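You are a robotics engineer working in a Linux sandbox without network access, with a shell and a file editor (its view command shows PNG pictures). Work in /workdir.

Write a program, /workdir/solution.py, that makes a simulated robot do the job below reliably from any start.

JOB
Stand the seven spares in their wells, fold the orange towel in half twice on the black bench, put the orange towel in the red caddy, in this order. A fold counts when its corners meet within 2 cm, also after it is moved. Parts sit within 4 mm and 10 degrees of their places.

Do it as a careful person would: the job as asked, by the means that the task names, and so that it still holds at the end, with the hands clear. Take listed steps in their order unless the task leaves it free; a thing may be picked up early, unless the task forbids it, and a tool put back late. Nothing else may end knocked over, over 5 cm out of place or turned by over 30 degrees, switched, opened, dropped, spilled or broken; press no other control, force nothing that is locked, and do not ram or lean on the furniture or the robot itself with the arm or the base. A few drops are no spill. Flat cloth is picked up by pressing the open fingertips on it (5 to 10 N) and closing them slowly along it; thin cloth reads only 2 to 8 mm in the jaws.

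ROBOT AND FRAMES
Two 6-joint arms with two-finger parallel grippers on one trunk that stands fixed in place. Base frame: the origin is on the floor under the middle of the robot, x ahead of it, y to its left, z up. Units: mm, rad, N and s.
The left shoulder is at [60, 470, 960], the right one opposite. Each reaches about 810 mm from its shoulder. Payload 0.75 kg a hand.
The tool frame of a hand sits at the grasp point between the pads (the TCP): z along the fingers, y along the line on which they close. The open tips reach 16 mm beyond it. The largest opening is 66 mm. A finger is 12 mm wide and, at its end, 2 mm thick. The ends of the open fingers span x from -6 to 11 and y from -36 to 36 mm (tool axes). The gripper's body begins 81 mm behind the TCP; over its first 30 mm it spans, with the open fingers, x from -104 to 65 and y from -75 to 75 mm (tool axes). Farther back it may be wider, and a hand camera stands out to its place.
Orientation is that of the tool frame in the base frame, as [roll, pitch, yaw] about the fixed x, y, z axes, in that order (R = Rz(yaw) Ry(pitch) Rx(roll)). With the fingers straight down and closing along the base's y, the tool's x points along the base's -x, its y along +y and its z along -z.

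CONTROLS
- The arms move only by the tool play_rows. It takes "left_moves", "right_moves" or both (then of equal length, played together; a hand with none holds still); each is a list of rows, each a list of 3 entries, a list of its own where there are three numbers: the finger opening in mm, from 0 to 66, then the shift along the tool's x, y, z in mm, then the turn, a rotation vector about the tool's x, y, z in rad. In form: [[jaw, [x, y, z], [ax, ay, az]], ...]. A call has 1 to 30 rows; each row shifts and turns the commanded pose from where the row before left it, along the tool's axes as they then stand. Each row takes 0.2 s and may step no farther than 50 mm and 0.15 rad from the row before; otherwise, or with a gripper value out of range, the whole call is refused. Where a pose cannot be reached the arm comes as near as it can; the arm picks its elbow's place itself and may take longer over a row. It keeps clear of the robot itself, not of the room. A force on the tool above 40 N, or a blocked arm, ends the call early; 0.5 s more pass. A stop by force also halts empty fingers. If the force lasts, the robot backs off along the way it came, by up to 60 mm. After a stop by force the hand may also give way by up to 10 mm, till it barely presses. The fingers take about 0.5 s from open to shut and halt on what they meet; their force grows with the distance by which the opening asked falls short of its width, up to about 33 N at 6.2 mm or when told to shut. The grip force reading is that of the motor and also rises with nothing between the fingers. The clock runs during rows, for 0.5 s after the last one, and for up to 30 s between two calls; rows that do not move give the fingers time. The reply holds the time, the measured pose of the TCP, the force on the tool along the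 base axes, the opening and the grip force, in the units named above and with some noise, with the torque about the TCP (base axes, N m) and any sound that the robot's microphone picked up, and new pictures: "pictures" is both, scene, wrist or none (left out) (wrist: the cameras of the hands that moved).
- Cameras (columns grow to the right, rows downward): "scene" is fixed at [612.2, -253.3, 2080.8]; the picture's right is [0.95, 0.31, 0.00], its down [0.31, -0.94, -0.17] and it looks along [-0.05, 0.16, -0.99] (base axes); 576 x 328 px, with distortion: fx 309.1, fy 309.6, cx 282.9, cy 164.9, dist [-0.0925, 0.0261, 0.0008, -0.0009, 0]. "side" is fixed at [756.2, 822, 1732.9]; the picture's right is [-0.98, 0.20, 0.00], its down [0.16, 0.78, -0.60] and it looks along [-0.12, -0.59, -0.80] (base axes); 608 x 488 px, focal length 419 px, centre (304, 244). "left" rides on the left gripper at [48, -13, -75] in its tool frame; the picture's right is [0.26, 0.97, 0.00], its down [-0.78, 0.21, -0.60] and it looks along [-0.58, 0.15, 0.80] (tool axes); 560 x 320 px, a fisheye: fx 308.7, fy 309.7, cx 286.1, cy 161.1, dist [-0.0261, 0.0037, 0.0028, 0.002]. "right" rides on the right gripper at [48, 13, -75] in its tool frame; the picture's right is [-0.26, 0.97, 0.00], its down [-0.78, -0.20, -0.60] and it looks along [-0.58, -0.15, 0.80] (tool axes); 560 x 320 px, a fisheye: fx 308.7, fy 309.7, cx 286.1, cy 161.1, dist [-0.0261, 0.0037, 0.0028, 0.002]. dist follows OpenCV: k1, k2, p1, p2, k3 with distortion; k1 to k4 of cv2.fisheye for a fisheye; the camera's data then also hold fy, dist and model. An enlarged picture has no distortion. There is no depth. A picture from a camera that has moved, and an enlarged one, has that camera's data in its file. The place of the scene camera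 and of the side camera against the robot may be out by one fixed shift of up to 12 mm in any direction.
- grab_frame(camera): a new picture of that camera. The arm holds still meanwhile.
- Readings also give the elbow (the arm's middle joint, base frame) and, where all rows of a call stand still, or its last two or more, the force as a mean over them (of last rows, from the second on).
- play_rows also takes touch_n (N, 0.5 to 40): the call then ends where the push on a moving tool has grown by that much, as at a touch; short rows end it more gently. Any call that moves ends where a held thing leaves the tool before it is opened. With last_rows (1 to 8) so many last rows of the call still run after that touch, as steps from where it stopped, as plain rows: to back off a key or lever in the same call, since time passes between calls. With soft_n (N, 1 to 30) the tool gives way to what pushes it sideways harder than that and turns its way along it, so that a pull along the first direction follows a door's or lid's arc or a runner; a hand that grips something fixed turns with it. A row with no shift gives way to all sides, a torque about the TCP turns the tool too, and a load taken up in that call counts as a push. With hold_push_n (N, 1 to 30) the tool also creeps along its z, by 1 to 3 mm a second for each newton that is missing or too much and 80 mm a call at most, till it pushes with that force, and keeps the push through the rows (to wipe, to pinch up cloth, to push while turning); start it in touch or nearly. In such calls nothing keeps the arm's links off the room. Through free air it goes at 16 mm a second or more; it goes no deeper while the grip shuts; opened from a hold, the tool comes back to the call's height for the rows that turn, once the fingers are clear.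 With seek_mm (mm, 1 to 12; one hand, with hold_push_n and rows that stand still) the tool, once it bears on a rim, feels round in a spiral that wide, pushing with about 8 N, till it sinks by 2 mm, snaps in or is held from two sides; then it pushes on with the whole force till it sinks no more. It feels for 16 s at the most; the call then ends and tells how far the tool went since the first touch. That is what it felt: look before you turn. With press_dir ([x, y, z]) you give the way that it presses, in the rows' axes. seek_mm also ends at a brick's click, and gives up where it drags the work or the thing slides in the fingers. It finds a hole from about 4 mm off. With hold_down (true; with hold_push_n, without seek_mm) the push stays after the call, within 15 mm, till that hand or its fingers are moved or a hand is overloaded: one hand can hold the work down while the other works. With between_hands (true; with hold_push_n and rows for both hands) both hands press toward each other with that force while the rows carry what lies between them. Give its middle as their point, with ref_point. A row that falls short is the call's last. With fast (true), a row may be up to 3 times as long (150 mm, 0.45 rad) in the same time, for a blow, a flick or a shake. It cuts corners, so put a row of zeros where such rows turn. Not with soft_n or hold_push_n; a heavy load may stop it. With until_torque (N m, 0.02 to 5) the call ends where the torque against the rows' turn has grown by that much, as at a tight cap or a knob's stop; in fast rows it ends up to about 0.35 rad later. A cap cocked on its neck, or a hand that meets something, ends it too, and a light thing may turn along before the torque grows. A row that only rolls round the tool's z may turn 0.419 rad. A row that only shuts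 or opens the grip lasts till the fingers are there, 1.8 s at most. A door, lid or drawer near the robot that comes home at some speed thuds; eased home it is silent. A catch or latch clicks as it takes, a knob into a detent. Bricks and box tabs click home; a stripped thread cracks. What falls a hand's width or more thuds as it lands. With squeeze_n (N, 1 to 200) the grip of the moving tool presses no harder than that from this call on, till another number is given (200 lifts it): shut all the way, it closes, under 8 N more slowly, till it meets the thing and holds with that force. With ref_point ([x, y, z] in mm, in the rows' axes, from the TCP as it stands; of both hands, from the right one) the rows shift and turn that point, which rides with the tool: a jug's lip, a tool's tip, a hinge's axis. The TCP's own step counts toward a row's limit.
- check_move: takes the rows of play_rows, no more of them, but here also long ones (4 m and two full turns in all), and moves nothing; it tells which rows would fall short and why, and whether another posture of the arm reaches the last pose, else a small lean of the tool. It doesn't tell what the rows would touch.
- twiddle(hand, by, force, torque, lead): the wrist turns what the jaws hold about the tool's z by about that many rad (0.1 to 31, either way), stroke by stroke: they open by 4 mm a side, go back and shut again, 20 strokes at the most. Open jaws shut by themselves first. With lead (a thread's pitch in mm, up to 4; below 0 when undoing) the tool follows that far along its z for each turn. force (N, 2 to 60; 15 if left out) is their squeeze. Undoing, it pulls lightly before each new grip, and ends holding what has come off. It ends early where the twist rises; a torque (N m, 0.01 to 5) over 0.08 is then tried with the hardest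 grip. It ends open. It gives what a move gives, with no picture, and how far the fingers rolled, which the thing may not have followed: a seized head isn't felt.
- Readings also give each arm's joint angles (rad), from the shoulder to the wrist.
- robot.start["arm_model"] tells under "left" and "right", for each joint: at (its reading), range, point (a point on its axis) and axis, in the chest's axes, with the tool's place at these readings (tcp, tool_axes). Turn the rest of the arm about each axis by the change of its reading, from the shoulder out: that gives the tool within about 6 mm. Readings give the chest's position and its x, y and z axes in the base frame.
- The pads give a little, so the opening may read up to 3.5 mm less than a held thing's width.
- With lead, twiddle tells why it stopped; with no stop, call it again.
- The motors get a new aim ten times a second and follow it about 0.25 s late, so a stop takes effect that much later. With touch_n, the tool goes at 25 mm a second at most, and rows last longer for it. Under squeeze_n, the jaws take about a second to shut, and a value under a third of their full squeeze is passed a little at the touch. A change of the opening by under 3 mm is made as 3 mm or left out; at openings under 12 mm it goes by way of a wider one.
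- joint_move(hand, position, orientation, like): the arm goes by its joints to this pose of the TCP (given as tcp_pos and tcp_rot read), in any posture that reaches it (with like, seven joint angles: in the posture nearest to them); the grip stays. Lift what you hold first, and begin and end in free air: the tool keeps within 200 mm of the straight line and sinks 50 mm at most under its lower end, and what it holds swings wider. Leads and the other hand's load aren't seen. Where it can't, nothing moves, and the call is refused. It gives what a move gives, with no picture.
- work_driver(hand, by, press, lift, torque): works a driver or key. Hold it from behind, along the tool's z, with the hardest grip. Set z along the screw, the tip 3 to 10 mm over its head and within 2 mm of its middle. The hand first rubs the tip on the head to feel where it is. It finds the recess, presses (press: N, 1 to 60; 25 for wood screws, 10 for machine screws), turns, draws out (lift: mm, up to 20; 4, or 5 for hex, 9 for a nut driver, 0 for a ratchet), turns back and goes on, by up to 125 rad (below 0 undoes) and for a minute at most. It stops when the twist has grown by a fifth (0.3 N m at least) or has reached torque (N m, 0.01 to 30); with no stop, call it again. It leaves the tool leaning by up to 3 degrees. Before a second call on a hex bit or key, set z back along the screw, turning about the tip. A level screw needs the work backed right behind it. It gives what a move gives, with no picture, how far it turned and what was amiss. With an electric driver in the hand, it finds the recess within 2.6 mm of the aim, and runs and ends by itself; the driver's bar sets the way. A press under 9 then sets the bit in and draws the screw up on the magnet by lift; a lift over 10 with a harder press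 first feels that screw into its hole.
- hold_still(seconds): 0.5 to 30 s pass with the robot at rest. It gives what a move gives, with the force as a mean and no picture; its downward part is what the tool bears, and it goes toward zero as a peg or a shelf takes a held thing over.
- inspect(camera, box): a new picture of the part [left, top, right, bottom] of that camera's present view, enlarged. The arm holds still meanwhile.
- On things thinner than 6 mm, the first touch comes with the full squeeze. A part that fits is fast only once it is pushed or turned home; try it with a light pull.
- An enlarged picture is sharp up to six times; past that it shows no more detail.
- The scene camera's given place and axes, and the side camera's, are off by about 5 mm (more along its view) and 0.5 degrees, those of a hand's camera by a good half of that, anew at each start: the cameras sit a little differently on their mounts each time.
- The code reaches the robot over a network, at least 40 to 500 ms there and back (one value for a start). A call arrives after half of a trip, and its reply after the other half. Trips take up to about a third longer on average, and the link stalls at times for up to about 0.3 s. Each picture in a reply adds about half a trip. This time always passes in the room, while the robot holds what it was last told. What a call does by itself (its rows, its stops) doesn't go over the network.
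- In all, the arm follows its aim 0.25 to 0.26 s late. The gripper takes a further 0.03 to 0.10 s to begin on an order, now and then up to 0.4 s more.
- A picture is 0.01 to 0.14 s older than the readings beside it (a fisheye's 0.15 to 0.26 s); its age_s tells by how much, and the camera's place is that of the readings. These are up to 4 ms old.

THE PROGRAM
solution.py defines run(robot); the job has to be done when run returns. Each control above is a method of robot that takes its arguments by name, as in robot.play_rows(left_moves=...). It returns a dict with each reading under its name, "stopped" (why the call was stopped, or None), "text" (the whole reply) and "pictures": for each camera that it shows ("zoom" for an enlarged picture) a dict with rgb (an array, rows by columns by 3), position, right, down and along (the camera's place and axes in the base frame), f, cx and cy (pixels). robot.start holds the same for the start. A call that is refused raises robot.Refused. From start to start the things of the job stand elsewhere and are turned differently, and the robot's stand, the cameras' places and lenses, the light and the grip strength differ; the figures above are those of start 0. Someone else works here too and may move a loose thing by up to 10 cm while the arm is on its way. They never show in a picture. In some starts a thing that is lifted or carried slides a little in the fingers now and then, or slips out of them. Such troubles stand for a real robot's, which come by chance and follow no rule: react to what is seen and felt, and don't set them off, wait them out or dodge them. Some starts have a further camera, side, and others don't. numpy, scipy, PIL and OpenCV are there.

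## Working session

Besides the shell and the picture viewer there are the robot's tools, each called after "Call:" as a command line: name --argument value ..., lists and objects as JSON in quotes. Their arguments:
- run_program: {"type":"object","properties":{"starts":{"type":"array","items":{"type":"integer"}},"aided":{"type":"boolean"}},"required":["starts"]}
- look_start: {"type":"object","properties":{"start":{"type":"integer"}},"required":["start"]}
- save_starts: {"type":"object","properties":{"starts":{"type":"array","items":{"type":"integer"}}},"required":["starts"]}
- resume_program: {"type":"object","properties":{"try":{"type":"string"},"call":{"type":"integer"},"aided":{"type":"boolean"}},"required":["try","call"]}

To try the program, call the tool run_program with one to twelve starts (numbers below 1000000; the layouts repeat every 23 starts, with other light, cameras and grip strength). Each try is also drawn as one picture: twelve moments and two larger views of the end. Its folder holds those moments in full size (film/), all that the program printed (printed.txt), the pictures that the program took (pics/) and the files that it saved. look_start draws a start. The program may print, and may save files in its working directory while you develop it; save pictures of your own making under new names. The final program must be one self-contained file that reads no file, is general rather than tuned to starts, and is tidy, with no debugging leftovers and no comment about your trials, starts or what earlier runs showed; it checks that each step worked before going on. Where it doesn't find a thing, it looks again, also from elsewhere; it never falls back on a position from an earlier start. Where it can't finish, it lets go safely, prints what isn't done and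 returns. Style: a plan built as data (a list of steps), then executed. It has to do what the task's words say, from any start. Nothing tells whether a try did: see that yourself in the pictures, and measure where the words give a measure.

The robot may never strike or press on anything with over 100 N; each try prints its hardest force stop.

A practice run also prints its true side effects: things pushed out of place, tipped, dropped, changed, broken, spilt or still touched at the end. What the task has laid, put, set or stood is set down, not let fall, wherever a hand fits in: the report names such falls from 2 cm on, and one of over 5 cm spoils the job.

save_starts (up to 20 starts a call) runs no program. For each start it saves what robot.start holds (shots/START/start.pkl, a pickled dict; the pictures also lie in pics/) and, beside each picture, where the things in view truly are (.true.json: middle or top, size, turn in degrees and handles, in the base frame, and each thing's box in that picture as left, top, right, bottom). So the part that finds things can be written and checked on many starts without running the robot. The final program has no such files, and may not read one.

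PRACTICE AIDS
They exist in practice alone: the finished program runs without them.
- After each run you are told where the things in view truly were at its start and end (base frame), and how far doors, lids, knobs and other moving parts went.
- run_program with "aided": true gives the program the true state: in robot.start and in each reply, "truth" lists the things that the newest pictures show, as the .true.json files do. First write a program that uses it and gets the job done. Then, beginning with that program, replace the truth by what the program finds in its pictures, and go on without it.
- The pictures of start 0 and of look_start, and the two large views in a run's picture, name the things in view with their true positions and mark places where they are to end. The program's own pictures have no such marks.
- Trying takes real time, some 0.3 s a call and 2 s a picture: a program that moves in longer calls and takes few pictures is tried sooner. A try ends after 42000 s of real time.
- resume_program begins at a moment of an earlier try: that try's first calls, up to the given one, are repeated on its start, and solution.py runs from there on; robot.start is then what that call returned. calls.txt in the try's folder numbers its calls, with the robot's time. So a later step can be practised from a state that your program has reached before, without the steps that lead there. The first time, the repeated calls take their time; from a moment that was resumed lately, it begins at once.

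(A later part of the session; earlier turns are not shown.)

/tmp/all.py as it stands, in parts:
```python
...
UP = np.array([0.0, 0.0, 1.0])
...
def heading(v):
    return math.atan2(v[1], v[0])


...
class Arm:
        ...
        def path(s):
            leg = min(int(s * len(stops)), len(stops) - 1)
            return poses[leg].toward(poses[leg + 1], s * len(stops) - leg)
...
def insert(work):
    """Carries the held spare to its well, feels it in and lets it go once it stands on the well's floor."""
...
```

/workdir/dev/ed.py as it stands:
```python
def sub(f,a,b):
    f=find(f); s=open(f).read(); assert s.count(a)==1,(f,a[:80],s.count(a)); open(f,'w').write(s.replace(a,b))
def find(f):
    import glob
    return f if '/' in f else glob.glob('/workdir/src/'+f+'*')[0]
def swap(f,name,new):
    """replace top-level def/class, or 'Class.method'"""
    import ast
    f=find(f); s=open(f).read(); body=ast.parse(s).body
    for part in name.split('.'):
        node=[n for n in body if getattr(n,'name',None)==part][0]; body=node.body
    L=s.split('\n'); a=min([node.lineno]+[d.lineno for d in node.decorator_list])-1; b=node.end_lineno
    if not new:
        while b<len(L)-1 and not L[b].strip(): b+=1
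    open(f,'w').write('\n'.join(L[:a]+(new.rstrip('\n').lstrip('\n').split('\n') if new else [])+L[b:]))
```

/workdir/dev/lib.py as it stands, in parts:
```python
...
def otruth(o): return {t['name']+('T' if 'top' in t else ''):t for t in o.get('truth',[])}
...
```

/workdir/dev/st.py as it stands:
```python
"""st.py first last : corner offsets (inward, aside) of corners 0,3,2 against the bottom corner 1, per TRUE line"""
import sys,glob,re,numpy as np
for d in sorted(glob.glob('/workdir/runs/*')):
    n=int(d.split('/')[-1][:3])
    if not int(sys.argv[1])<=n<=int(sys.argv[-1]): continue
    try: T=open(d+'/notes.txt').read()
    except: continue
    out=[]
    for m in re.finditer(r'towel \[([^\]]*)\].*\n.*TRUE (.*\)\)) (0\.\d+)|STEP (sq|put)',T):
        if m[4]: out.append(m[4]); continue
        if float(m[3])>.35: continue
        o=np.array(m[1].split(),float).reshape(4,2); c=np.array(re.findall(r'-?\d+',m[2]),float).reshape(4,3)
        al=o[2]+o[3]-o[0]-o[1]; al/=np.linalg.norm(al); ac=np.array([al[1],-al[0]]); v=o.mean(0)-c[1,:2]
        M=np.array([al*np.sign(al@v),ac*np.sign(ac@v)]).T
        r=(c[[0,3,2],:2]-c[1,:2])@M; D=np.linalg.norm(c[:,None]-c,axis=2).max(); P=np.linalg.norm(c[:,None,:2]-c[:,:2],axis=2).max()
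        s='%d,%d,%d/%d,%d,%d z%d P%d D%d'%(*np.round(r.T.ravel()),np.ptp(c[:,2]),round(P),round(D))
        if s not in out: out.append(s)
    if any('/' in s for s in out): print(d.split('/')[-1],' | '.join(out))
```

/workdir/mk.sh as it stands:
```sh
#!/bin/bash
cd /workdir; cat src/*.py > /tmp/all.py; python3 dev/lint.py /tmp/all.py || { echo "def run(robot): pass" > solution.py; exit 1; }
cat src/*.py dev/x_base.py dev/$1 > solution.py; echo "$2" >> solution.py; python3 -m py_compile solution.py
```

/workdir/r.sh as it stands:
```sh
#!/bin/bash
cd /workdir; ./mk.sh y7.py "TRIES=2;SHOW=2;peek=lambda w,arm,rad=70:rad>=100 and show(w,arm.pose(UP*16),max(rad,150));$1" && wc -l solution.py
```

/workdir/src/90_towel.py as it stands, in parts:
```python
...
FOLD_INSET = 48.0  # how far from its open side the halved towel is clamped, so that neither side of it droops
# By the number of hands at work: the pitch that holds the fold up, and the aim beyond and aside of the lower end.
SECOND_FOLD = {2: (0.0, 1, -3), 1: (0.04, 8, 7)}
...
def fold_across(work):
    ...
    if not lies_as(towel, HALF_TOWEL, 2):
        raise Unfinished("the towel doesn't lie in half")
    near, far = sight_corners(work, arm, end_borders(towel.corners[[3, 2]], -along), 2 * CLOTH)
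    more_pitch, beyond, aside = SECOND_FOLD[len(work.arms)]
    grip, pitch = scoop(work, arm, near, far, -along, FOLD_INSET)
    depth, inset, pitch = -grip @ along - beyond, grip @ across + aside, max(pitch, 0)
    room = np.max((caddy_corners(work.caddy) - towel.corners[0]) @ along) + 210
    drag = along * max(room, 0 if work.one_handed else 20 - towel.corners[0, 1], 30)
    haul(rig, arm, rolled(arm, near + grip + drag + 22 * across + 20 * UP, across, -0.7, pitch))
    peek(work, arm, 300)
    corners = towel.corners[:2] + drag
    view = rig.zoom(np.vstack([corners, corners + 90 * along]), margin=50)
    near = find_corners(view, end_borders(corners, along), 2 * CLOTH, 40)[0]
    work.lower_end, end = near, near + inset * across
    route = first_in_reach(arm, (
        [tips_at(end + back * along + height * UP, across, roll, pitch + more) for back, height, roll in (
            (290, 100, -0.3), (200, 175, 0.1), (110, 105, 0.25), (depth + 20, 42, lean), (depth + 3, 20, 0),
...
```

```bash
cd /workdir; for s in 353 356 357 361 358 360; do echo $s $(grep -B1 -E "STEP (fold the towel in half along|match)" runs/174_start$s/notes.txt | grep -o "CHECKPOINT [0-9]*"); done; python3 - <<'E'
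import sys; sys.path.insert(0,'dev')
from ed import *
sub('90','22 * across + 20 * UP, across, -0.7, pitch))','22 * across + 34 * UP, across, HAUL_ROLL, pitch))')
sub('90','# By the number of hands','HAUL_ROLL = 0.15  # bends the clamped end up, so that the pull goes through the lower layer and the upper one keeps its lead\n# By the number of hands')
E
sed -n '/STEP stand the thermostat/,/STEP stand the drain/p' runs/174_start357/notes.txt | grep -vE "caddy (left|right)" | cut -c1-200 | head -120
```

```text
353 CHECKPOINT 632 CHECKPOINT 671
356 CHECKPOINT 508 CHECKPOINT 546
357 CHECKPOINT 954 CHECKPOINT 994
361 CHECKPOINT 529 CHECKPOINT 568
358 CHECKPOINT 510 CHECKPOINT 548
360 CHECKPOINT 602 CHECKPOINT 639
[173] STEP stand the thermostat carton in its well
[177] towel [ 257.1 -198.   513.  -209.1  528.   194.2  289.8  205.4] 404.04 [256.1 238.4] 0.00
[178] HOP thermostat carton left 0.98 [546.  451.6 748.5][ 0.3 -0.4 21.5] [394.2   5.2 752.4][  0.    0.  -46.6] [ 0.  0. 48.][180.   0. 180.]
[180] sight thermostat carton (0.64 1.00 [ 4.7 -0.3 -2.2 -0.3 -0.6  0.1])
[183] sight thermostat carton (0.73 1.00 [-0.3  0.3 -0.6 -0.1  0.2  0. ])
[185] at [-1.6  0.1 -2.  -0.3  0.5  0.2]
[186] shut 42.80 11.10 [-3.8  0.5 -2.6 -0.3  1.2 -0.1]
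[188] hold 0 0.64 1.00 [ 0.1 -0.4  0.2  0.1  0.5  0.9]
[192] hold 0 0.64 1.00 [-0.2 -0.1 -0.   0.  -0.2 -0.2]
[193] steer 6 [-0.   0.3  5.1  0.1  0.1  0.1] [ 0.8 -1.   0.8]
[194] down [ 0.7 -1.2 -4.5 -0.2 -0.2  0. ] [ 0.4 -0.3  1.9]
[199] sight thermostat carton (0.64 1.00 [-0.3 -1.9  0.4  0.1 -0.2  1.4])
[203] towel [ 257.  -198.1  513.  -209.1  527.9  194.1  289.8  205.3] 404.02 [256.2 238.3] 0.00
[205] HOP thermostat carton right 2.19 [392.2   4.5 748.2][ -0.4   0.1 134.1] [ 445.9 -304.3  752.4][ 0.   0.  -6.4] [ 0.  0. 48.][180.  10. 180.]
[207] sight thermostat carton (0.63 1.00 [-0.  -1.3  1.  -0.4  0.1  0.2])
[210] sight thermostat carton (0.64 0.88 [ 0.3 -0.5  0.8  0.1  0.1  0.2])
[213] at [-1.1  0.5 -3.7  0.   0.1  0.2]
[214] shut 42.80 12.20 [-1.5  0.7 -2.1  0.   0.1  0.1]
[216] hold 0 0.66 1.00 [-0.  -0.1 -0.4 -0.2  0.3 -0.2]
[217] STOPPED stopped in row 6 (right hand): the held thing left the tool; the commanded pose is now the (6.60)
[217] MISHAP stand the thermostat carton in its well the right hand lost its hold (seat_spare:2254 insert:2175 carry_over:2112 travel:1984 line:1396 follow:1390 play:1363)
[223] towel [ 257.3 -197.7  513.  -209.2  528.1  194.4  284.7  204.5] 403.43 [256.  243.6] 0.00
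[225] stock thermostat carton None
[243] found drain valve (0.36 [343.9 362.7 748.7][-0.1 -0.3 -0. ])
[243] found anode rod (0.53 [503.2 249.5 748.4][-0.7 -0.3 -0. ])
[243] found sealant stick (0.64 [455.5 284.3 748.1][-0.1 -0.1  0. ])
[243] found lamp carton (0.69 [445.4 369.7 748.4][ 0.2 -0.2 10.2])
[245] seat thermostat carton False 0.02 1.00 0.27 [ 0.1  0.1  0.1 -0.1  0.2  0.4]
[248] sweep thermostat carton (0.58 [377.9 177.4 752.4][-3.3  0.1 -3.8])
[267] found drain valve (0.37 [343.9 362.7 748.7][-0.1 -0.3 -0. ])
[267] found anode rod (0.54 [503.2 249.5 748.4][-0.7 -0.3 -0. ])
[267] found sealant stick (0.64 [455.4 284.3 748.2][-0.  -0.1  0. ])
[267] found lamp carton (0.69 [445.5 369.9 748.4][ 0.4 -0.3  9.5])
[267] HOP thermostat carton left 1.30 [377.9 177.4 752.4][  3.3  -0.1 176.2] [426.2   5.2 752.4][   0.     0.  -139.1] [ 0.  0. 48.][-180.   10.  -90.]
[269] sight thermostat carton None
[269] MISHAP stand the thermostat carton in its well the thermostat carton isn't where it was seen (seat_spare:2252 pick_up:2066 sight_grasp:2047 give_up_place:1720)
[275] towel [ 257.4 -197.6  513.  -209.2  528.1  194.3  284.6  204.4] 403.39 [255.8 243.7] 0.00
[294] found drain valve (0.37 [343.9 362.7 748.7][-0.1 -0.3  0. ])
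[294] found anode rod (0.54 [503.2 249.5 748.4][-0.7 -0.3 -0. ])
[294] found sealant stick (0.64 [455.5 284.3 748.1][-0.1 -0.1 -0. ])
[294] found lamp carton (0.68 [445.4 369.9 748.4][ 0.4 -0.3  9.5])
[296] seat thermostat carton False 0.02 1.00 0.52 [-0.5  0.1 -0.2 -0.1 -0.5 -0.1]
[314] sweep thermostat carton (0.49 [ 281.8 -184.1  752.3][ 1.   0.3 86.6])
[333] found drain valve (0.36 [343.9 362.8 748.5][-0.1 -0.4 -0. ])
[333] found anode rod (0.55 [503.2 249.5 748.4][-0.7 -0.3 -0. ])
[333] found sealant stick (0.65 [455.5 284.2 748.1][-0.1 -0.1  0. ])
[333] found lamp carton (0.69 [445.4 369.8 748.4][ 0.3 -0.3  9.8])
[333] HOP thermostat carton right 1.50 [ 281.8 -184.1  752.3][ 1.   0.3 86.6] [ 445.9 -304.3  752.4][ 0.   0.  -6.4] [ 0.  0. 48.][180.   0. 180.]
[335] sight thermostat carton (0.48 1.00 [ 0.4 -0.  -0.2  0.5  1.2  0. ])
[338] sight thermostat carton (0.43 1.00 [ 0.3  0.1  0.8 -0.   2.8 -0.2])
[339] at [ 1.1  1.1 -0.2  0.1 -0.1 -0.4]
[340] shut 0.00 7.60 [-0.3 -0.  -2.2  0.   0.1  0. ]
[340] MISHAP stand the thermostat carton in its well the fingers missed the thermostat carton (seat_spare:2252 pick_up:2077 give_up_place:1720)
[347] towel [ 257.4 -197.6  512.9 -209.3  528.2  194.4  284.6  204.4] 403.40 [255.8 243.8] 0.00
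[366] found drain valve (0.36 [343.9 362.7 748.7][-0.1 -0.3  0. ])
[366] found anode rod (0.54 [503.2 249.5 748.4][-0.7 -0.3 -0. ])
[366] found sealant stick (0.64 [455.5 284.2 748.1][-0.2 -0.1 -0. ])
[366] found lamp carton (0.69 [445.5 369.9 748.4][ 0.3 -0.3  9.5])
[368] seat thermostat carton False 0.02 1.00 0.33 [-0.  -0.3 -0.1  0.3 -0.  -0.3]
[388] sweep thermostat carton (0.40 [371.3 177.7 752.6][-3.4  0.2 -4.2])
[407] found drain valve (0.37 [343.9 362.7 748.7][-0.1 -0.3 -0. ])
[407] found anode rod (0.54 [503.3 249.5 748.4][-0.7 -0.3 -0.1])
[407] found sealant stick (0.65 [455.5 284.2 748.1][-0.1 -0.1  0. ])
[407] found lamp carton (0.69 [445.3 369.7 748.4][ 0.2 -0.2 10.2])
[407] HOP thermostat carton left 1.30 [371.3 177.7 752.6][  3.4  -0.2 175.8] [426.2   5.2 752.4][   0.     0.  -139.1] [ 0.  0. 48.][-180.   10.  -90.]
[409] sight thermostat carton None
[409] MISHAP stand the thermostat carton in its well the thermostat carton isn't where it was seen (seat_spare:2252 pick_up:2066 sight_grasp:2047 give_up_place:1720)
[415] towel [ 257.3 -197.7  513.  -209.2  528.1  194.4  284.8  204.5] 403.41 [255.9 243.5] 0.00
[434] found drain valve (0.37 [343.9 362.7 748.7][-0.1 -0.3 -0. ])
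[434] found anode rod (0.54 [503.3 249.4 748.4][-0.7 -0.4 -0.1])
[434] found sealant stick (0.65 [455.5 284.2 748.1][-0.1 -0.1 -0. ])
[434] found lamp carton (0.68 [445.4 369.7 748.4][ 0.2 -0.2 10.2])
[436] seat thermostat carton False 0.02 1.00 0.17 [-0.1 -0.1  0.   0.2  0.   0.1]
[456] sweep thermostat carton (0.36 [305.3 190.  752.2][ 0.2  3.5 88.3])
[475] found drain valve (0.37 [343.9 362.7 748.7][-0.1 -0.3  0. ])
[475] found anode rod (0.54 [503.2 249.5 748.4][-0.7 -0.3 -0. ])
[475] found sealant stick (0.64 [455.5 284.2 748.1][-0.1 -0.1  0. ])
[475] found lamp carton (0.69 [445.4 369.7 748.4][ 0.2 -0.2 10.2])
[475] HOP thermostat carton left 1.26 [305.3 190.  752.2][ -0.2  -3.5 -91.7] [426.2   5.2 752.4][  0.    0.  -49.1] [ 0.  0. 48.][180.  10. 180.]
[477] sight thermostat carton (0.31 1.00 [ 1.6 -1.7 -0.1 -0.4  2.2  0.3])
[480] sight thermostat carton (0.28 0.87 [-0.1 -1.   0.5 -2.2  3.4  0.4])
[481] at [ 1.3  0.2 -0.4  0.1  0.1  0.1]
[482] shut 0.00 23.80 [ 1.2  1.9 -2.   0.2  0.2  0.4]
[482] MISHAP stand the thermostat carton in its well the fingers missed the thermostat carton (seat_spare:2252 pick_up:2077 give_up_place:1720)
[489] towel [ 257.3 -197.7  513.1 -209.3  528.1  194.4  284.8  204.5] 403.42 [256.  243.5] 0.00
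[508] found drain valve (0.36 [343.9 362.7 748.7][-0.1 -0.4  0. ])
[508] found anode rod (0.54 [503.2 249.5 748.4][-0.7 -0.3 -0. ])
[508] found sealant stick (0.65 [455.5 284.2 748.1][-0.1 -0.1  0. ])
[508] found lamp carton (0.69 [445.4 369.8 748.4][ 0.3 -0.3  9.8])
[510] seat thermostat carton False 0.08 1.00 1.54 [-0.4 -0.1 -0.  -0.3 -2.1  0.1]
[530] sweep thermostat carton (0.35 [ 273.6 -174.7  751.9][-0.3  1.2 -3.8])
[549] found drain valve (0.37 [343.9 362.7 748.7][-0.1 -0.3 -0. ])
[549] found anode rod (0.54 [503.2 249.5 748.4][-0.7 -0.3 -0. ])
[549] found sealant stick (0.65 [455.5 284.3 748.1][-0.1 -0.1  0. ])
[549] found lamp carton (0.69 [445.5 369.9 748.4][ 0.3 -0.3  9.5])
[549] HOP thermostat carton right 1.61 [ 273.6 -174.7  751.9][-0.3  1.2 -3.8] [ 445.9 -304.3  752.4][ 0.   0.  -6.4] [ 0.  0. 48.][180.   0. 180.]
[551] sight thermostat carton (0.34 1.00 [ 0.9  5.7  0.   4.2 -0.1  0.8])
[554] sight thermostat carton (0.35 1.00 [-0.1 -0.1  0.2  1.6  4.   0.2])
[555] at [-0.6  1.7  1.   0.2  0.2 -0. ]
[556] shut 0.00 7.00 [-1.7 -0.1 -0.6  0.1  0.4 -0. ]
[556] MISHAP stand the thermostat carton in its well the fingers missed the thermostat carton (seat_spare:2252 pick_up:2077 give_up_place:1720)
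[563] towel [ 257.4 -197.7  513.  -209.3  528.2  194.3  284.7  204.4] 403.41 [255.8 243.7] 0.00
[582] found drain valve (0.37 [343.9 362.7 748.7][-0.1 -0.4  0. ])
[582] found anode rod (0.54 [503.3 249.5 748.4][-0.7 -0.4 -0. ])
[582] found sealant stick (0.64 [455.5 284.3 748.1][-0.1 -0.1 -0. ])
[582] found lamp carton (0.69 [445.4 369.7 748.4][ 0.2 -0.2 10.2])
[584] seat thermostat carton False 0.08 1.00 0.87 [-1.   0.1 -0.1 -0.1 -0.8  0. ]
[604] sweep thermostat carton (0.35 [301.2  17.4 764. ][-24.6  89.6 -22.6])
[623] found drain valve (0.36 [343.9 362.7 748.7][-0.1 -0.4  0. ])
[623] found anode rod (0.54 [503.3 249.5 748.4][-0.7 -0.4 -0. ])
[623] found sealant stick (0.64 [455.4 284.3 748.2][-0.  -0.1  0. ])
[623] found lamp carton (0.69 [445.4 369.7 748.4][ 0.2 -0.2 10.2])
[623] HOP thermostat carton left 39.02 [301.2  17.4 764. ][-24.6  89.6 -22.6] [338.2 117.2 752.4][   0.    0. -165.] [-7.5  0.  50.7][180.  70. 180.]
[625] sight thermostat carton (0.55 1.00 [ 0.8  0.5 -1.8 -0.2  0.1 -0.5])
[628] sight thermostat carton (0.68 0.82 [-0.2  0.   0.  -0.   0.1 -0. ])
[631] at [-1.8  0.8 -0.3  0.2  0.6 -0.1]
[632] shut 42.80 11.20 [-0.2 -1.5  3.  -0.2  0.2 -0.3]
[634] hold 0 0.68 0.78 [-1.3  0.1  1.4 -0.  -0.5  0.8]
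[638] hold 0 0.67 0.78 [-0.3 -0.4  0.2 -0.  -0.3 -0.1]
[639] steer 6 [ 2.4  0.2  5.4 -0.3 -0.   0.3] [-4.7  2.9  1.7]
```

```bash
cd /workdir; grep -n "HAUL_ROLL" src/90_towel.py; cat src/82_stock.py src/37_spotting.py
```

```text
14:HAUL_ROLL = 0.15  # bends the clamped end up, so that the pull goes through the lower layer and the upper one keeps its lead
212:    haul(rig, arm, rolled(arm, near + grip + drag + 22 * across + 34 * UP, across, HAUL_ROLL, pitch))
# ---------------------------------------------------------------- taking stock

ARM_REACH = 830.0
FALLEN = ["lying", "upside down"]


def seat_of(caddy, name):
    return caddy * Pose(at_height(well_mouth(name), CADDY_FLOOR))


def on_surfaces(work, points):
    """The points dropped onto what lies under them: the bench, the towel, the caddy's floor or its rack."""
    points, local = np.array(points, float), work.caddy.inverse()(points)[..., :2]
    in_well = np.any([np.linalg.norm(local - well_mouth(name)[:2], axis=-1) < 6 for name in WELLS], axis=0)
    in_caddy = np.where((local[..., 1] > RACK_EDGE) & ~in_well, RACK_TOP, CADDY_FLOOR)
    points[..., 2] = work.bench + np.where(np.all(np.abs(local) < CADDY_HALF, axis=-1), in_caddy,
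                                           CLOTH * (work.towel.depth(points) > 0))
    return points


def places_near(work, centre, radius, step=3.5):
    grid = Plan(Pose(centre), (radius, radius), step).points.reshape(-1, 3)
    return on_surfaces(work, grid[np.linalg.norm(grid - centre, axis=1) <= radius])


def places_in_reach(work, step):
    places = places_near(work, work.top.middle, length(BENCH_SIZE) / 2 + 60, step)
    nearest = np.min([arm.radius(places) for arm in work.arms], axis=0)
    return places[(work.top.depth(places) > -35) & (nearest < ARM_REACH)]


def look_over(work, points):
    """An overhead picture of these points and of what stands on them, with the arms out of the way."""
    work.rig.park(*work.rig.arms)
    points = np.atleast_2d(points)
    return work.rig.overview(np.concatenate([points + [x, y, z] for x, y in 30 * CORNER_SIGNS for z in (0, 90)]))


def without_caddy(work, view):
    """The picture with the caddy's edges hidden, so that they aren't taken for those of a spare."""
    view, caddy = copy.copy(view), work.caddy
    view.hidden = np.array(getattr(view, "hidden", np.zeros(view.rgb.shape[:2], np.uint8)))
    points, tangents = caddy_edges(caddy.inverse()(view.pose.p))
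    starts, ends = (np.round(view.pixels(caddy(points + step * tangents))).astype(int) for step in (-3, 3))
    widths = np.ceil(2.5 * view.focal[0] / np.linalg.norm(caddy(points) - view.pose.p, axis=1)).astype(int)
    for start, end, width in zip(*(column[view.holds(starts, -30)].tolist() for column in (starts, ends, widths))):
        cv2.line(view.hidden, start, end, 1, width)
    return view


def search_spare(work, view, name, places):
    """Fits of a spare as it is expected and, unless that is plain, on these places; weighed by how likely they are."""
    shape, view, fits = SPARES[name], without_caddy(work, view), []
    if name in work.spares:
        fits.append(refit_spare(view, shape, work.spares[name], 4.0))
        fits[0].likeness *= 1.1
    for stances, odds in ((["standing"], 1.0), (FALLEN, 0.8 if name in work.verified else 0.6)):
        if not likeliest(vacant(work, name, fits), 0.55 * odds):
            for fit in spot_spare(view, shape, places, stances, 4 + len(places) // 10000):
                misses = sum(other == name and length(shape.middle(fit.pose) - place) < 20 for other, place in work.misses)
                strayed = name not in work.verified and on_surfaces(work, fit.pose.p)[2] > work.bench
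                overhang = np.clip(-work.top.depth(shape.middle(fit.pose)) / 8, 0, 3)
                fit.likeness *= odds * 0.7 ** (misses + strayed + overhang)
                fits.append(fit)
    return fits


def vacant(work, name, fits):
    """Those fits of a spare that don't lie where another one is."""
    taken = [SPARES[other].middle(pose) for other, pose in work.spares.items() if other != name]
    return [fit for fit in fits if all(length((SPARES[name].middle(fit.pose) - place)[:2]) > 15 for place in taken)]


def recognise(work, view, name, places, least=LIKELY):
    """Notes where a picture shows a spare, and returns its fit or None."""
    best = likeliest(vacant(work, name, search_spare(work, view, name, places)), least)
    if best:
        work.spares[name] = nearest_twin(SPARES[name], best.pose, work.spares.get(name, best.pose))
    return best


def give_up_place(work, name, why):
    """Stops believing that a spare is where it was seen."""
    work.misses.append((name, SPARES[name].middle(work.spares.pop(name))))
    raise Mishap(why)


def likeliest(fits, least):
    return max((fit for fit in fits if fit.likeness >= least), key=lambda fit: fit.likeness, default=None)


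def best_together(fits):
    """Of each spare's fits, the one that makes all spares most likely together, with no two in one place."""
    names, spots, table = list(fits), [], {}
    for row, name in enumerate(names):
        for fit in sorted(fits[name], key=lambda fit: -fit.likeness):
            spots.append(SPARES[name].middle(fit.pose)[:2])
            table.setdefault((row, next(i for i, spot in enumerate(spots) if length(spot - spots[-1]) < 24)), fit)
    gains = np.zeros((len(names), len(spots)))
    for cell, fit in table.items():
        gains[cell] = math.sqrt(fit.likeness)
    return {names[cell[0]]: table[cell] for cell in zip(*linear_sum_assignment(-gains)) if cell in table}


def forget_unverified(work):
    work.spares = {name: pose for name, pose in work.spares.items() if name in work.verified}


def find_missing(work):
    """Searches all of the bench from overhead for the spares whose places aren't known for sure."""
    forget_unverified(work)
    view, places, fits = look_over(work, places_in_reach(work, 40.0)), places_in_reach(work, 4.0), {}
    for name in SPARES:
        if name not in work.spares:
            least = LIKELY * min(0.8 + 0.3 * sum(other == name for other, _ in work.misses), 1.8)
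            fits[name] = [fit for fit in vacant(work, name, search_spare(work, view, name, places)) if fit.likeness >= least]
    for name, fit in best_together(fits).items():
        note("found", name, (fit.likeness, fit.pose))
        work.spares[name] = fit.pose


def take_stock(work):
    """Looks from overhead where the caddy and the towel are, and the spares that aren't in their wells yet."""
    check_caddy(work)
    find_towel(work)
    work.spares.update({name: seat_of(work.caddy, name) for name in work.seated})
    expected = {name: SPARES[name].middle(pose) for name, pose in work.spares.items() if name not in work.seated}
    if expected:
        view = look_over(work, on_surfaces(work, list(expected.values())))
        for name, place in expected.items():
            if not recognise(work, view, name, places_near(work, place, 15)):
                note("stock", name, None)
                del work.spares[name]
    if len(work.spares) < len(SPARES):
        find_missing(work)


def sweep_views(work):
    """Pictures of the bench from the hands' cameras, one after another, each with the point that it looks at."""
    for arm in work.arms:
        work.rig.park(*[other for other in work.rig.arms if other is not arm])
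        middle = heading(work.top.middle - arm.link.shoulder)
        for swing, radius in itertools.product(np.arange(-1.2, 1.3, 0.4), (380, 640)):
            target = at_height(arm.link.shoulder + radius * level(middle + swing), work.bench)
            pose = aimed(arm, target + 340 * UP - 130 * arm.outward(target), target)
            if work.top.depth(target) > -60 and arm.ease(pose) > 0 and in_free_air(work, arm, pose):
                work.rig.swing(arm, pose, rest=2)
                yield work.rig.look(arm), target


def search_from_hands(work, name):
    """Looks for a spare with the hands' cameras, from several places over the bench."""
    forget_unverified(work)
    work.verified.add(name)
    places, fits = places_in_reach(work, 4.0), []
    for view, target in sweep_views(work):
        fits += vacant(work, name, search_spare(work, view, name, places[np.linalg.norm(places - target, axis=1) < 220]))
        if likeliest(fits, 2.2 * LIKELY):
            break
    best = likeliest(fits, max(1.2 - 0.1 * work.attempt, 0.8) * LIKELY)
    note("sweep", name, best and (best.likeness, best.pose))
    if not best:
        work.misses.clear()
        raise Mishap(f"the {name} was not found")
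    work.spares[name] = best.pose
    find_missing(work)


# ---------------------------------------------------------------- spotting the spares in pictures

HUES = {"blue": (208, 48), "green": (150, 45), "red": (0, 26), "yellow": (48, 24)}  # middle and reach, degrees
TOWEL_LIGHT = np.array([1.0, 0.55, 0.25], np.float32)  # the tint of what the towel throws onto upright faces
DIRECTIONS = 8
OVERHEAD_RANGE = 1400.0
LIKELY = 0.2  # likeness from which a spare counts as recognised


def ramp(x, low, high):
    return np.clip((x - low) / (high - low), 0, 1)


@per_view
def balanced(view):
    """The picture scaled, channel by channel, so that the bench's grey is 1."""
    rgb = cv2.GaussianBlur(view.rgb, (0, 0), 0.8).astype(np.float32)
    some = rgb[::5, ::5].reshape(-1, 3)
    some = np.vstack([some[(some.min(axis=1) > 35) & (some.max(axis=1) < 235)], [100, 100, 100]])
    casts, cast = np.log(some / some.mean(axis=1, keepdims=True)), np.zeros(3)
    for within in (0.25, 0.12):
        distance = np.linalg.norm(casts - cast, axis=1)
        greys = distance <= max(within, distance.min())
        cast = np.median(casts[greys & (some[:, 2] >= np.percentile(some[greys, 2], 75))], axis=0)
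    return rgb / (np.exp(cast) * np.median(some[greys])).astype(np.float32)


@per_view
def rarity(view):
    """For each pixel of an overview, how far its colour is too rare to be that of the towel or the caddy."""
    bins = tuple(np.moveaxis(cv2.GaussianBlur(view.rgb, (0, 0), 1.5) // 8, -1, 0))
    counts = np.bincount(np.ravel_multi_index(bins, (32,) * 3).ravel(), minlength=32 ** 3).reshape((32,) * 3)
    area = 27 * ndimage.uniform_filter(counts.astype(float), 3) * (OVERHEAD_RANGE / view.focal[0]) ** 2
    return 1 - 0.7 * ramp(area, 2500, 5000).astype(np.float32)[bins]


def colour_agreement(rgb, colours, rare):
    """How well balanced pixels agree with these of the COLOURS; glare and deep shade half agree with all."""
    hue, saturation, value = np.moveaxis(cv2.cvtColor(rgb, cv2.COLOR_RGB2HSV), -1, 0)
    saturation = saturation * value / (value + 0.12)
    grey, bright = ramp(saturation, 0.45, 0.2), ramp(value, 1.1, 1.6)
    middle, reach = np.array([HUES.get(colour, (0, 1)) for colour in COLOURS])[colours].T
    agrees = ramp(np.abs(wrap(hue - middle, 360)), reach, reach / 2) * ramp(saturation, 0.06, 0.2)
    washed_out = ramp(saturation, 0.25, 0.12) * (0.6 * bright + 0.25 * ramp(value, 0.5, 0.3))
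    agrees = np.select([colours == COLOURS.index("grey"), colours == COLOURS.index("pale")],
                       [grey, grey * (0.5 + 0.5 * bright)], np.maximum(agrees, washed_out))
    return agrees * rare


@per_view
def edge_maps(view, slack):
    """For each direction, how strong an edge runs that way within slack pixels of each pixel, from 0 to 255."""
    squares = sum((cv2.Sobel(tone, -1, 0, 1) - 1j * cv2.Sobel(tone, -1, 1, 0)) ** 2 for tone in cv2.split(tones(view)))
    power, double = step_power(np.sqrt(np.abs(squares)) / 4, tones(view)[..., 0]), np.angle(squares)
    disc = cv2.getStructuringElement(cv2.MORPH_ELLIPSE, (2 * slack + 1, 2 * slack + 1))
    maps = (power * ramp(np.cos(double - 2 * math.pi * i / DIRECTIONS), 0.55, 0.9) for i in range(DIRECTIONS))
    return np.array([cv2.dilate(cv2.convertScaleAbs(strength, alpha=255), disc) for strength in maps])


def colour_match(view, shape, pose, shifts=np.zeros((1, 3))):
    """How well the picture shows each of a spare's colours in its place, for each shift of its pose."""
    points, normals, colours, shares = shape.patches(pose.inverse()(view.pose.p))
    pixels, upright = view.pixels(pose(points) + shifts[:, None]), normals @ pose.R[2] < 0.6
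    rgb, seen, rare = sample(balanced(view), pixels), in_sight(view, pixels), 1.0
    if view.source[0] == "scene":
        rare = np.where(rgb[..., 0] > np.maximum(1.55 * rgb[..., 2], 0.9), sample(rarity(view), pixels), 1)
    agrees = colour_agreement(rgb, colours, rare)
    for tint in (0.5, 1.0):
        agrees = np.maximum(agrees, 0.7 * upright * colour_agreement(rgb / TOWEL_LIGHT ** tint, colours, rare))
    kinds = 2 * colours + upright
    parts = (kinds[:, None] == np.unique(kinds)) * shares[:, None]
    areas = seen @ parts + 1e-9
    weights = np.sqrt(areas)
    return np.exp(np.sum(weights * np.log(0.05 + (agrees * seen) @ parts / areas), axis=1) / weights.sum(axis=1))


def edge_match(view, maps, shape, pose, shifts):
    """How well the picture shows a spare's edges, for each shift of its pose."""
    points, tangents = (column[::2] for column in shape.edges(pose.inverse()(view.pose.p)))
    along = view.pixels(pose(points + tangents)) - view.pixels(pose(points))
    layers = np.round(np.arctan2(along[:, 1], along[:, 0]) * DIRECTIONS / math.pi).astype(int) % DIRECTIONS
    pixels = view.pixels(pose(points) + shifts[:, None])
    at, seen = np.clip(np.round(pixels), 0, view.size - 1).astype(int), in_sight(view, pixels)
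    strengths = maps[layers, at[..., 1], at[..., 0]] / 255
    return np.sum(strengths * seen, axis=1) / np.maximum(seen.sum(axis=1), 0.7 * len(points))


def hide_behind(view, shape, pose):
    """Marks what a spare hides of a picture."""
    outline = cv2.convexHull(np.round(view.pixels(pose(shape.creases[0]))).astype(np.int32))
    cv2.polylines(cv2.fillConvexPoly(view.hidden, outline, 1), [outline], True, 1, 5)


def fit_spare(view, shape, anchor, freedom, colour_weight=0.5):
    """The best fit of a spare near where it is expected, with its likeness by edges and colours."""
    scale = view.focal[0] / length(shape.middle(anchor) - view.pose.p)
    finest = max(2.5, 1.6 * scale)
    reaches = [reach for reach in (24, 14, 8, 5) if 1.6 * finest < reach < 2 * scale * length(freedom[:2])]
    fit = Fit(view, shape.edges, anchor, freedom, reaches + [1.6 * finest, finest])
    colour = float(colour_match(view, shape, fit.pose)[0]) ** colour_weight
    score = fit.score
    if abs(fit.pose.R[2, 2]) < 0.3:  # a seam or a stripe looks like a lying spare, but runs on past its ends
        beyond = (fit.pose * Pose(UP * way * (shape.height + 8)) for way in (-1, 1))
        score -= 0.7 * max(Fit(view, shape.edges, pose, loose(1.5, 1.5), [1.6 * finest, finest]).score for pose in beyond)
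    fit.likeness = max(score, 0) * colour * min(fit.share / 0.6, 1) / shape.clearness
    return fit


def refit_spare(view, shape, pose, slack, colour_weight=0.5):
    """Fits a spare near a pose; unless that is plain, also as if it leaned on the cloth."""
    def leaning(lean):
        about_middle = carried(pose.p - shape.middle(pose))
        freedom = about_middle @ loose(slack, slack, 1.5, 0.02 + length(lean) / 5, 0.06)
        fit = fit_spare(view, shape, pose.nudged(about_middle[:, 3:] @ lean), freedom, colour_weight)
        fit.likeness *= 1 - 2 * length(lean)
        return fit

    fits = [leaning(np.zeros(3))]
    if pose.R[2, 2] > 0.8 and fits[0].likeness < 0.45:
        fits += [leaning(0.08 * level(way)) for way in np.arange(6) * math.pi / 3]
    return max(fits, key=lambda fit: fit.likeness)


def spot_spare(view, shape, places, stances, count=4):
    """The best fits of a spare that rests in one of these stances on any of these places, best first."""
    found, pixels = [], view.pixels(places + 25 * UP)
    places, pixels = places[view.holds(pixels)], pixels[view.holds(pixels)]
    if len(places) == 0:
        return []
    far = float(np.median(np.linalg.norm(places - view.pose.p, axis=1)))
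    slack = int(np.clip(round(1.6 * view.focal[0] / far), 1, 5))
    maps = edge_maps(view, slack)
    busy = cv2.blur(np.sort(maps[:, ::3, ::3], axis=0)[-1] ** 2, (9 * slack, 9 * slack))
    places = places[busy[(pixels[:, 1] / 3).astype(int), (pixels[:, 0] / 3).astype(int)] > 0.06]
    cells = np.floor(places[:, :2] / min(far / 6, 100)) @ [1, 1000]
    for cell in np.unique(cells):
        middle = places[cells == cell].mean(axis=0)
        shifts = places[cells == cell] - middle
        for rest in shape.rests(stances):
            pose = rest.shifted(middle)
            scores = edge_match(view, maps, shape, pose, shifts)
            best = np.argsort(-scores)[:12]
            if scores[best[0]] > 0.3:
                scores = scores[best] * colour_match(view, shape, pose, shifts[best])
                found.append((scores.max(), pose.shifted(shifts[best[np.argmax(scores)]])))
    fits = []
    for _, pose in sorted(found, key=lambda f: -f[0]):
        if sum(length(shape.middle(pose) - shape.middle(fit.pose)) < 20 for fit in fits) < 2:
            freedom = carried(pose.p - shape.middle(pose)) @ loose(2.5, 2.5, 1.5, 0.02, 0.1)
            fits.append(fit_spare(view, shape, pose, freedom, 1.0))
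            if len(fits) == 2 * count:
                break
    fits += [refit_spare(view, shape, fit.pose, 4.0, 1.0) for fit in sorted(fits, key=lambda fit: -fit.likeness)[:1]]
    return sorted(fits, key=lambda fit: -fit.likeness)
```

```bash
cd /workdir; echo "RESUME=match(('174_start353',671,12),('174_start356',546,12),('174_start357',994,12),('174_start361',568,12),('174_start358',548,12),('174_start360',639,12))" > dev/r174; ./r.sh "TRIES=10;show=lambda *a:0;peek=lambda *a:0;$(cat dev/r174)"
```

```text
3072 solution.py
```

Call:
resume_program --try "174_start356" --call 546 --aided true

```text
start 356: the program ran to its end; ended at 1195 s after 91 calls; force stops 0; side effects: none; picture: runs/175_start356/film.png
truly, at the start (base frame, mm): grease pot middle [567.0, 523.0, 757.0], turned 147.0 degrees; small descaler bottle middle [474.0, 415.0, 775.0], turned -117.0 degrees; yellow thermostat carton middle [655.0, 282.0, 768.0], turned -20.0 degrees; drain valve middle [536.0, 438.0, 762.0], turned -95.0 degrees; anode rod middle [433.0, 334.0, 782.0], turned -82.0 degrees; sealant stick middle [549.0, 342.0, 769.0], turned 52.0 degrees; blue lamp carton middle [484.0, 287.0, 761.0], turned 25.0 degrees; orange towel middle [526.0, 26.0, 738.0], its own corners [[421.0, -187.0, 736.0], [672.0, -158.0, 739.0], [625.0, 237.0, 736.0], [383.0, 210.0, 736.0]], 97% lying open; black bench top [651.0, 5.0, 734.0], turned -88.0 degrees; red caddy top [527.0, -395.0, 737.0], turned -88.0 degrees; red caddy middle [526.0, -359.0, 748.0], turned -88.0 degrees
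truly, at the end (base frame, mm): grease pot middle [663.0, -243.0, 761.0], turned 74.0 degrees; small descaler bottle middle [609.0, -246.0, 779.0], turned -159.0 degrees; yellow thermostat carton middle [561.0, -248.0, 772.0], turned -88.0 degrees; drain valve middle [515.0, -247.0, 765.0], turned -164.0 degrees; anode rod middle [470.0, -249.0, 786.0], turned -110.0 degrees; sealant stick middle [426.0, -249.0, 773.0], turned -9.0 degrees; blue lamp carton middle [383.0, -251.0, 765.0], turned 1.0 degrees; orange towel middle [523.0, -387.0, 749.0], its own corners [[416.0, -356.0, 746.0], [416.0, -354.0, 740.0], [421.0, -353.0, 758.0], [410.0, -358.0, 752.0]], 26% lying open; black bench top [651.0, 5.0, 734.0], turned -88.0 degrees; red caddy top [527.0, -395.0, 737.0], turned -88.0 degrees
RESUMED ('174_start356', 546, 12) 1
```

Call:
resume_program --try "174_start357" --call 994 --aided true

```text
start 357: the program ran to its end; ended at 1821 s after 90 calls; force stops 0; side effects: none; picture: runs/176_start357/film.png
truly, at the start (base frame, mm): grease pot middle [695.0, 418.0, 770.0], turned -14.0 degrees; small descaler bottle middle [304.0, 258.0, 788.0], turned -155.0 degrees; yellow thermostat carton middle [543.0, 450.0, 781.0], turned -68.0 degrees; drain valve middle [341.0, 362.0, 775.0], turned 165.0 degrees; anode rod middle [501.0, 248.0, 795.0], turned -63.0 degrees; sealant stick middle [453.0, 283.0, 782.0], turned -33.0 degrees; blue lamp carton middle [443.0, 368.0, 774.0], turned -78.0 degrees; orange towel middle [395.0, -3.0, 751.0], its own corners [[258.0, -196.0, 749.0], [511.0, -207.0, 752.0], [526.0, 191.0, 749.0], [282.0, 201.0, 749.0]], 97% lying open; black bench top [569.0, -67.0, 746.0], turned -96.0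 degrees; red caddy top [391.0, -446.0, 750.0], turned -96.0 degrees; red caddy middle [395.0, -410.0, 761.0], turned -96.0 degrees
truly, at the end (base frame, mm): grease pot middle [546.0, -315.0, 774.0], turned -123.0 degrees; small descaler bottle middle [491.0, -310.0, 792.0], turned 155.0 degrees; yellow thermostat carton middle [446.0, -305.0, 785.0], turned 84.0 degrees; drain valve middle [397.0, -299.0, 778.0], turned 78.0 degrees; anode rod middle [353.0, -293.0, 799.0], turned -129.0 degrees; sealant stick middle [310.0, -290.0, 786.0], turned -100.0 degrees; blue lamp carton middle [267.0, -285.0, 778.0], turned 174.0 degrees; orange towel middle [390.0, -447.0, 762.0], its own corners [[292.0, -397.0, 759.0], [290.0, -399.0, 753.0], [301.0, -387.0, 769.0], [284.0, -390.0, 765.0]], 27% lying open; black bench top [569.0, -67.0, 746.0], turned -96.0 degrees; red caddy top [391.0, -446.0, 750.0], turned -96.0 degrees; red caddy middle [395.0, -410.0, 761.0], turned -96.0 degrees
RESUMED ('174_start357', 994, 12) 1
```

Call:
resume_program --try "174_start353" --call 671 --aided true

```text
start 353: the program ran to its end; ended at 1226 s after 91 calls; force stops 0; side effects: none; picture: runs/177_start353/film.png
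truly, at the start (base frame, mm): grease pot middle [456.0, 415.0, 755.0], turned 16.0 degrees; small descaler bottle middle [613.0, 549.0, 773.0], turned -63.0 degrees; yellow thermostat carton middle [549.0, 533.0, 766.0], turned -169.0 degrees; drain valve middle [350.0, 371.0, 760.0], turned -157.0 degrees; anode rod middle [294.0, 417.0, 780.0], turned -49.0 degrees; sealant stick middle [642.0, 442.0, 767.0], turned -66.0 degrees; blue lamp carton middle [357.0, 454.0, 759.0], turned -64.0 degrees; orange towel middle [477.0, 72.0, 736.0], its own corners [[362.0, -135.0, 734.0], [614.0, -118.0, 737.0], [587.0, 279.0, 734.0], [343.0, 263.0, 734.0]], 97% lying open; black bench top [620.0, 61.0, 732.0], turned -84.0 degrees; red caddy top [527.0, -347.0, 735.0], turned -84.0 degrees
truly, at the end (base frame, mm): grease pot middle [649.0, -186.0, 759.0], turned -37.0 degrees; small descaler bottle middle [597.0, -192.0, 777.0], turned -152.0 degrees; yellow thermostat carton middle [549.0, -197.0, 770.0], turned 96.0 degrees; drain valve middle [503.0, -202.0, 763.0], turned 67.0 degrees; anode rod middle [459.0, -206.0, 784.0], turned -43.0 degrees; sealant stick middle [416.0, -210.0, 771.0], turned -147.0 degrees; blue lamp carton middle [371.0, -215.0, 763.0], turned -174.0 degrees; orange towel middle [525.0, -337.0, 749.0], its own corners [[415.0, -325.0, 744.0], [417.0, -325.0, 738.0], [424.0, -312.0, 756.0], [410.0, -317.0, 749.0]], 25% lying open; black bench top [620.0, 61.0, 732.0], turned -84.0 degrees; red caddy top [527.0, -347.0, 735.0], turned -84.0 degrees
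RESUMED ('174_start353', 671, 12) 1
```

```bash
cd /workdir; python3 dev/st.py 175 177; cd dev; python3 t122.py 175 177
```

```text
175_start356 0,-5,8/-5,-9,-9 z18 P13 D22 | sq | -1,-4,3/-5,-9,-10 z17 P10 D20 | put | -1,-7,5/2,2,0 z18 P12 D19 | sq
176_start357 -2,-8,6/-10,-23,-21 z19 P24 D29 | sq | 3,-3,8/-10,-23,-22 z18 P23 D29 | put | 2,-5,12/-2,-9,-11 z16 P17 D23 | sq | 2,-6,11/-2,-9,-12 z16 P17 D23
177_start353 0,-5,9/-5,-13,-10 z18 P14 D22 | sq | 1,2,11/-5,-13,-12 z19 P16 D25 | put | -2,-4,11/-1,-10,-10 z18 P16 D23 | sq
175_start356   0-1:  -5, -3 |  -5, -3 |  -1, -5 |  -0, -5 |  3-2:  -3,-13 |   1, -2 | -12,  0 | -13,  0 | len up 398 360 low 396 371 haul 199 top 8 28.26
176_start357   0-1:  -9, -6 |  -9, -6 |  -2, -9 |  -2,-10 |  3-2:  -5, -9 |  -5, -8 |  -4, -5 | -14, -2 | len up 398 369 low 393 371 haul 204 top 6 28.07
177_start353   0-1:  -2, -2 |  -2, -2 |   0, -5 |   0, -5 |  3-2:  -3,-12 |  -1, -6 | -13, -4 | -14, -3 | len up 398 362 low 398 375 haul 175 top 9 29.20
```

```bash
cd /workdir/dev; sed -e '/^    P=Plan/,$d' -e '/^    v=lview(b)/,$d' t121.py > t123.py; cat >> t123.py <<'E'
    if float(m[7])>50 or n in(171,): continue
    aside=1 if n==168 or n<168 else 3 if n<174 else -3
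    hn,hf=h['corners']; K=otruth(O[int(m[1])])
    lay=re.search(r'laid \S+ \S+ \[([^\]]*)\]',T)[1]
    print(d.split('/')[-1].ljust(14),'first %3.0f'%((A[2]-A[3])@ac),'width %.0f %.0f'%((far-near)@ac,(hf-hn)@ac),'near-true3 %3.0f'%((near-A[3])@ac),'seen-B3 %3.0f B2 %3.0f'%((near-B[3])@ac+float(m[4]),(near-B[2])@ac+float(m[4])),'scene-true0 %3.0f'%((hn-H[0])@ac),'inset',m[7],'lay %3.0f'%(np.array(lay.split(),float)@ac),'skew %3.0f'%((H[2]-H[1])@ac),'yaw %3.0f'%np.degrees(heading(ac)),'res-0',((E[[3,2]]-E[0])@ac).round())
E
python3 t123.py 156 177
```

```text
156_start259   first   7 width 132 123 near-true3   6 seen-B3   5 B2   1 scene-true0   5 inset 39.48 lay   1 skew  -4 yaw -11 res-0 [-1.  2.]
156_start262   first  12 width 136 125 near-true3  -2 seen-B3  -2 B2  -4 scene-true0  -2 inset 37.44 lay   2 skew  -9 yaw  -5 res-0 [-1.  2.]
156_start264   first  10 width 134 132 near-true3   6 seen-B3   7 B2   7 scene-true0   4 inset 39.39 lay   1 skew -12 yaw  -4 res-0 [-3. -4.]
156_start265   first   8 width 131 128 near-true3   3 seen-B3   7 B2   4 scene-true0  -0 inset 33.16 lay   3 skew  -1 yaw -10 res-0 [-3. -3.]
156_start282   first   5 width 131 123 near-true3   6 seen-B3   4 B2   3 scene-true0   5 inset 39.30 lay   3 skew   1 yaw -10 res-0 [3. 3.]
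156_start287   first  11 width 138 128 near-true3   6 seen-B3   2 B2   2 scene-true0   6 inset 41.88 lay   1 skew  -7 yaw  -6 res-0 [ 3. -0.]
158_start287   first  14 width 136 128 near-true3   5 seen-B3   4 B2  -4 scene-true0   6 inset 36.48 lay   1 skew   4 yaw  -6 res-0 [3. 5.]
168_start324   first   8 width 133 131 near-true3  -8 seen-B3 -11 B2 -11 scene-true0  -7 inset 39.98 lay   2 skew  -8 yaw  -8 res-0 [-2. -2.]
168_start325   first   6 width 130 124 near-true3  -2 seen-B3  -5 B2  -9 scene-true0  -3 inset 40.80 lay   3 skew  -5 yaw  -8 res-0 [-1.  1.]
168_start326   first   6 width 134 128 near-true3  -0 seen-B3   0 B2  -1 scene-true0  -1 inset 40.98 lay   2 skew  -1 yaw  -5 res-0 [-2. -2.]
168_start327   first  10 width 134 130 near-true3   2 seen-B3   0 B2  -5 scene-true0   3 inset 39.98 lay   2 skew  10 yaw  -9 res-0 [0. 6.]
168_start328   first  10 width 134 123 near-true3   5 seen-B3   6 B2   6 scene-true0   5 inset 40.12 lay   0 skew -13 yaw  -9 res-0 [-1. -3.]
168_start329   first  10 width 135 125 near-true3   5 seen-B3   5 B2   3 scene-true0   4 inset 40.12 lay   5 skew   1 yaw  -7 res-0 [4. 8.]
168_start330   first  16 width 134 118 near-true3  -5 seen-B3  -3 B2 -17 scene-true0  -5 inset 36.02 lay   4 skew   2 yaw  -1 res-0 [1. 5.]
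168_start331   first  16 width 135 133 near-true3  -2 seen-B3  -4 B2 -13 scene-true0  -3 inset 41.48 lay   2 skew   2 yaw  -4 res-0 [-2.  7.]
168_start332   first  10 width 133 130 near-true3   3 seen-B3   4 B2   1 scene-true0   2 inset 34.67 lay  -0 skew  -4 yaw   0 res-0 [-6. -3.]
168_start333   first   6 width 133 123 near-true3   6 seen-B3   6 B2   3 scene-true0   5 inset 33.71 lay   0 skew  -8 yaw  -7 res-0 [-2.  1.]
168_start334   first  14 width 136 128 near-true3   1 seen-B3   4 B2  -4 scene-true0   1 inset 36.71 lay   3 skew -15 yaw -15 res-0 [-2. -1.]
168_start335   first   6 width 139 129 near-true3   1 seen-B3  -2 B2  -6 scene-true0   0 inset 42.93 lay   3 skew   2 yaw  -1 res-0 [-1. -0.]
170_start335   first   6 width 140 130 near-true3   0 seen-B3  -1 B2  -3 scene-true0   0 inset 33.87 lay  -0 skew  -2 yaw  -3 res-0 [-3. -6.]
172_start335   first   6 width 139 129 near-true3   1 seen-B3  -2 B2  -4 scene-true0   1 inset 47.37 lay   1 skew   8 yaw   1 res-0 [-1.  3.]
174_start350   first  13 width 136 129 near-true3   1 seen-B3  -2 B2  -7 scene-true0   2 inset 46.98 lay   4 skew   6 yaw  -7 res-0 [2. 5.]
174_start351   first   9 width 130 116 near-true3   6 seen-B3   5 B2  -2 scene-true0   5 inset 43.45 lay  -0 skew   1 yaw  -9 res-0 [-8. -1.]
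174_start352   first   8 width 132 121 near-true3   4 seen-B3   3 B2  -4 scene-true0   3 inset 40.12 lay   1 skew -10 yaw  -7 res-0 [-9. -4.]
174_start353   first  12 width 134 125 near-true3  -4 seen-B3  -2 B2  -8 scene-true0  -6 inset 43.91 lay   2 skew  -5 yaw   2 res-0 [-8. -7.]
174_start354   first   9 width 131 126 near-true3   1 seen-B3  -1 B2  -6 scene-true0  -1 inset 45.94 lay   2 skew   2 yaw  -5 res-0 [-3.  1.]
174_start355   first   7 width 136 127 near-true3   4 seen-B3   0 B2   0 scene-true0   2 inset 42.40 lay   1 skew -10 yaw   1 res-0 [-7. -6.]
174_start356   first  13 width 135 130 near-true3   6 seen-B3   4 B2   1 scene-true0   5 inset 43.43 lay   3 skew   5 yaw  -2 res-0 [0. 2.]
174_start357   first   8 width 135 123 near-true3   2 seen-B3   4 B2  -4 scene-true0   1 inset 41.82 lay   4 skew -15 yaw -11 res-0 [-8. -8.]
174_start358   first   9 width 135 131 near-true3  -0 seen-B3  -1 B2  -4 scene-true0   1 inset 43.14 lay   2 skew   6 yaw   2 res-0 [-5. -5.]
174_start359   first  10 width 136 121 near-true3   5 seen-B3   3 B2  -0 scene-true0   3 inset 44.18 lay   3 skew -10 yaw   1 res-0 [-3.  0.]
174_start360   first   5 width 135 123 near-true3   7 seen-B3   7 B2   3 scene-true0   5 inset 44.77 lay   3 skew  -5 yaw  -2 res-0 [-4. -3.]
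174_start361   first  20 width 136 117 near-true3  -6 seen-B3  -4 B2 -12 scene-true0  -7 inset 43.82 lay   4 skew  -4 yaw  -8 res-0 [1. 3.]
175_start356   first  13 width 135 131 near-true3   6 seen-B3   6 B2   4 scene-true0   5 inset 47.11 lay   3 skew  -1 yaw  -1 res-0 [-4. -4.]
176_start357   first   9 width 135 122 near-true3   2 seen-B3   5 B2  -3 scene-true0  -0 inset 37.74 lay   3 skew -18 yaw -11 res-0 [-13. -11.]
177_start353   first  12 width 134 126 near-true3  -5 seen-B3  -2 B2  -8 scene-true0  -6 inset 43.00 lay   1 skew  -6 yaw   1 res-0 [-8. -5.]
```

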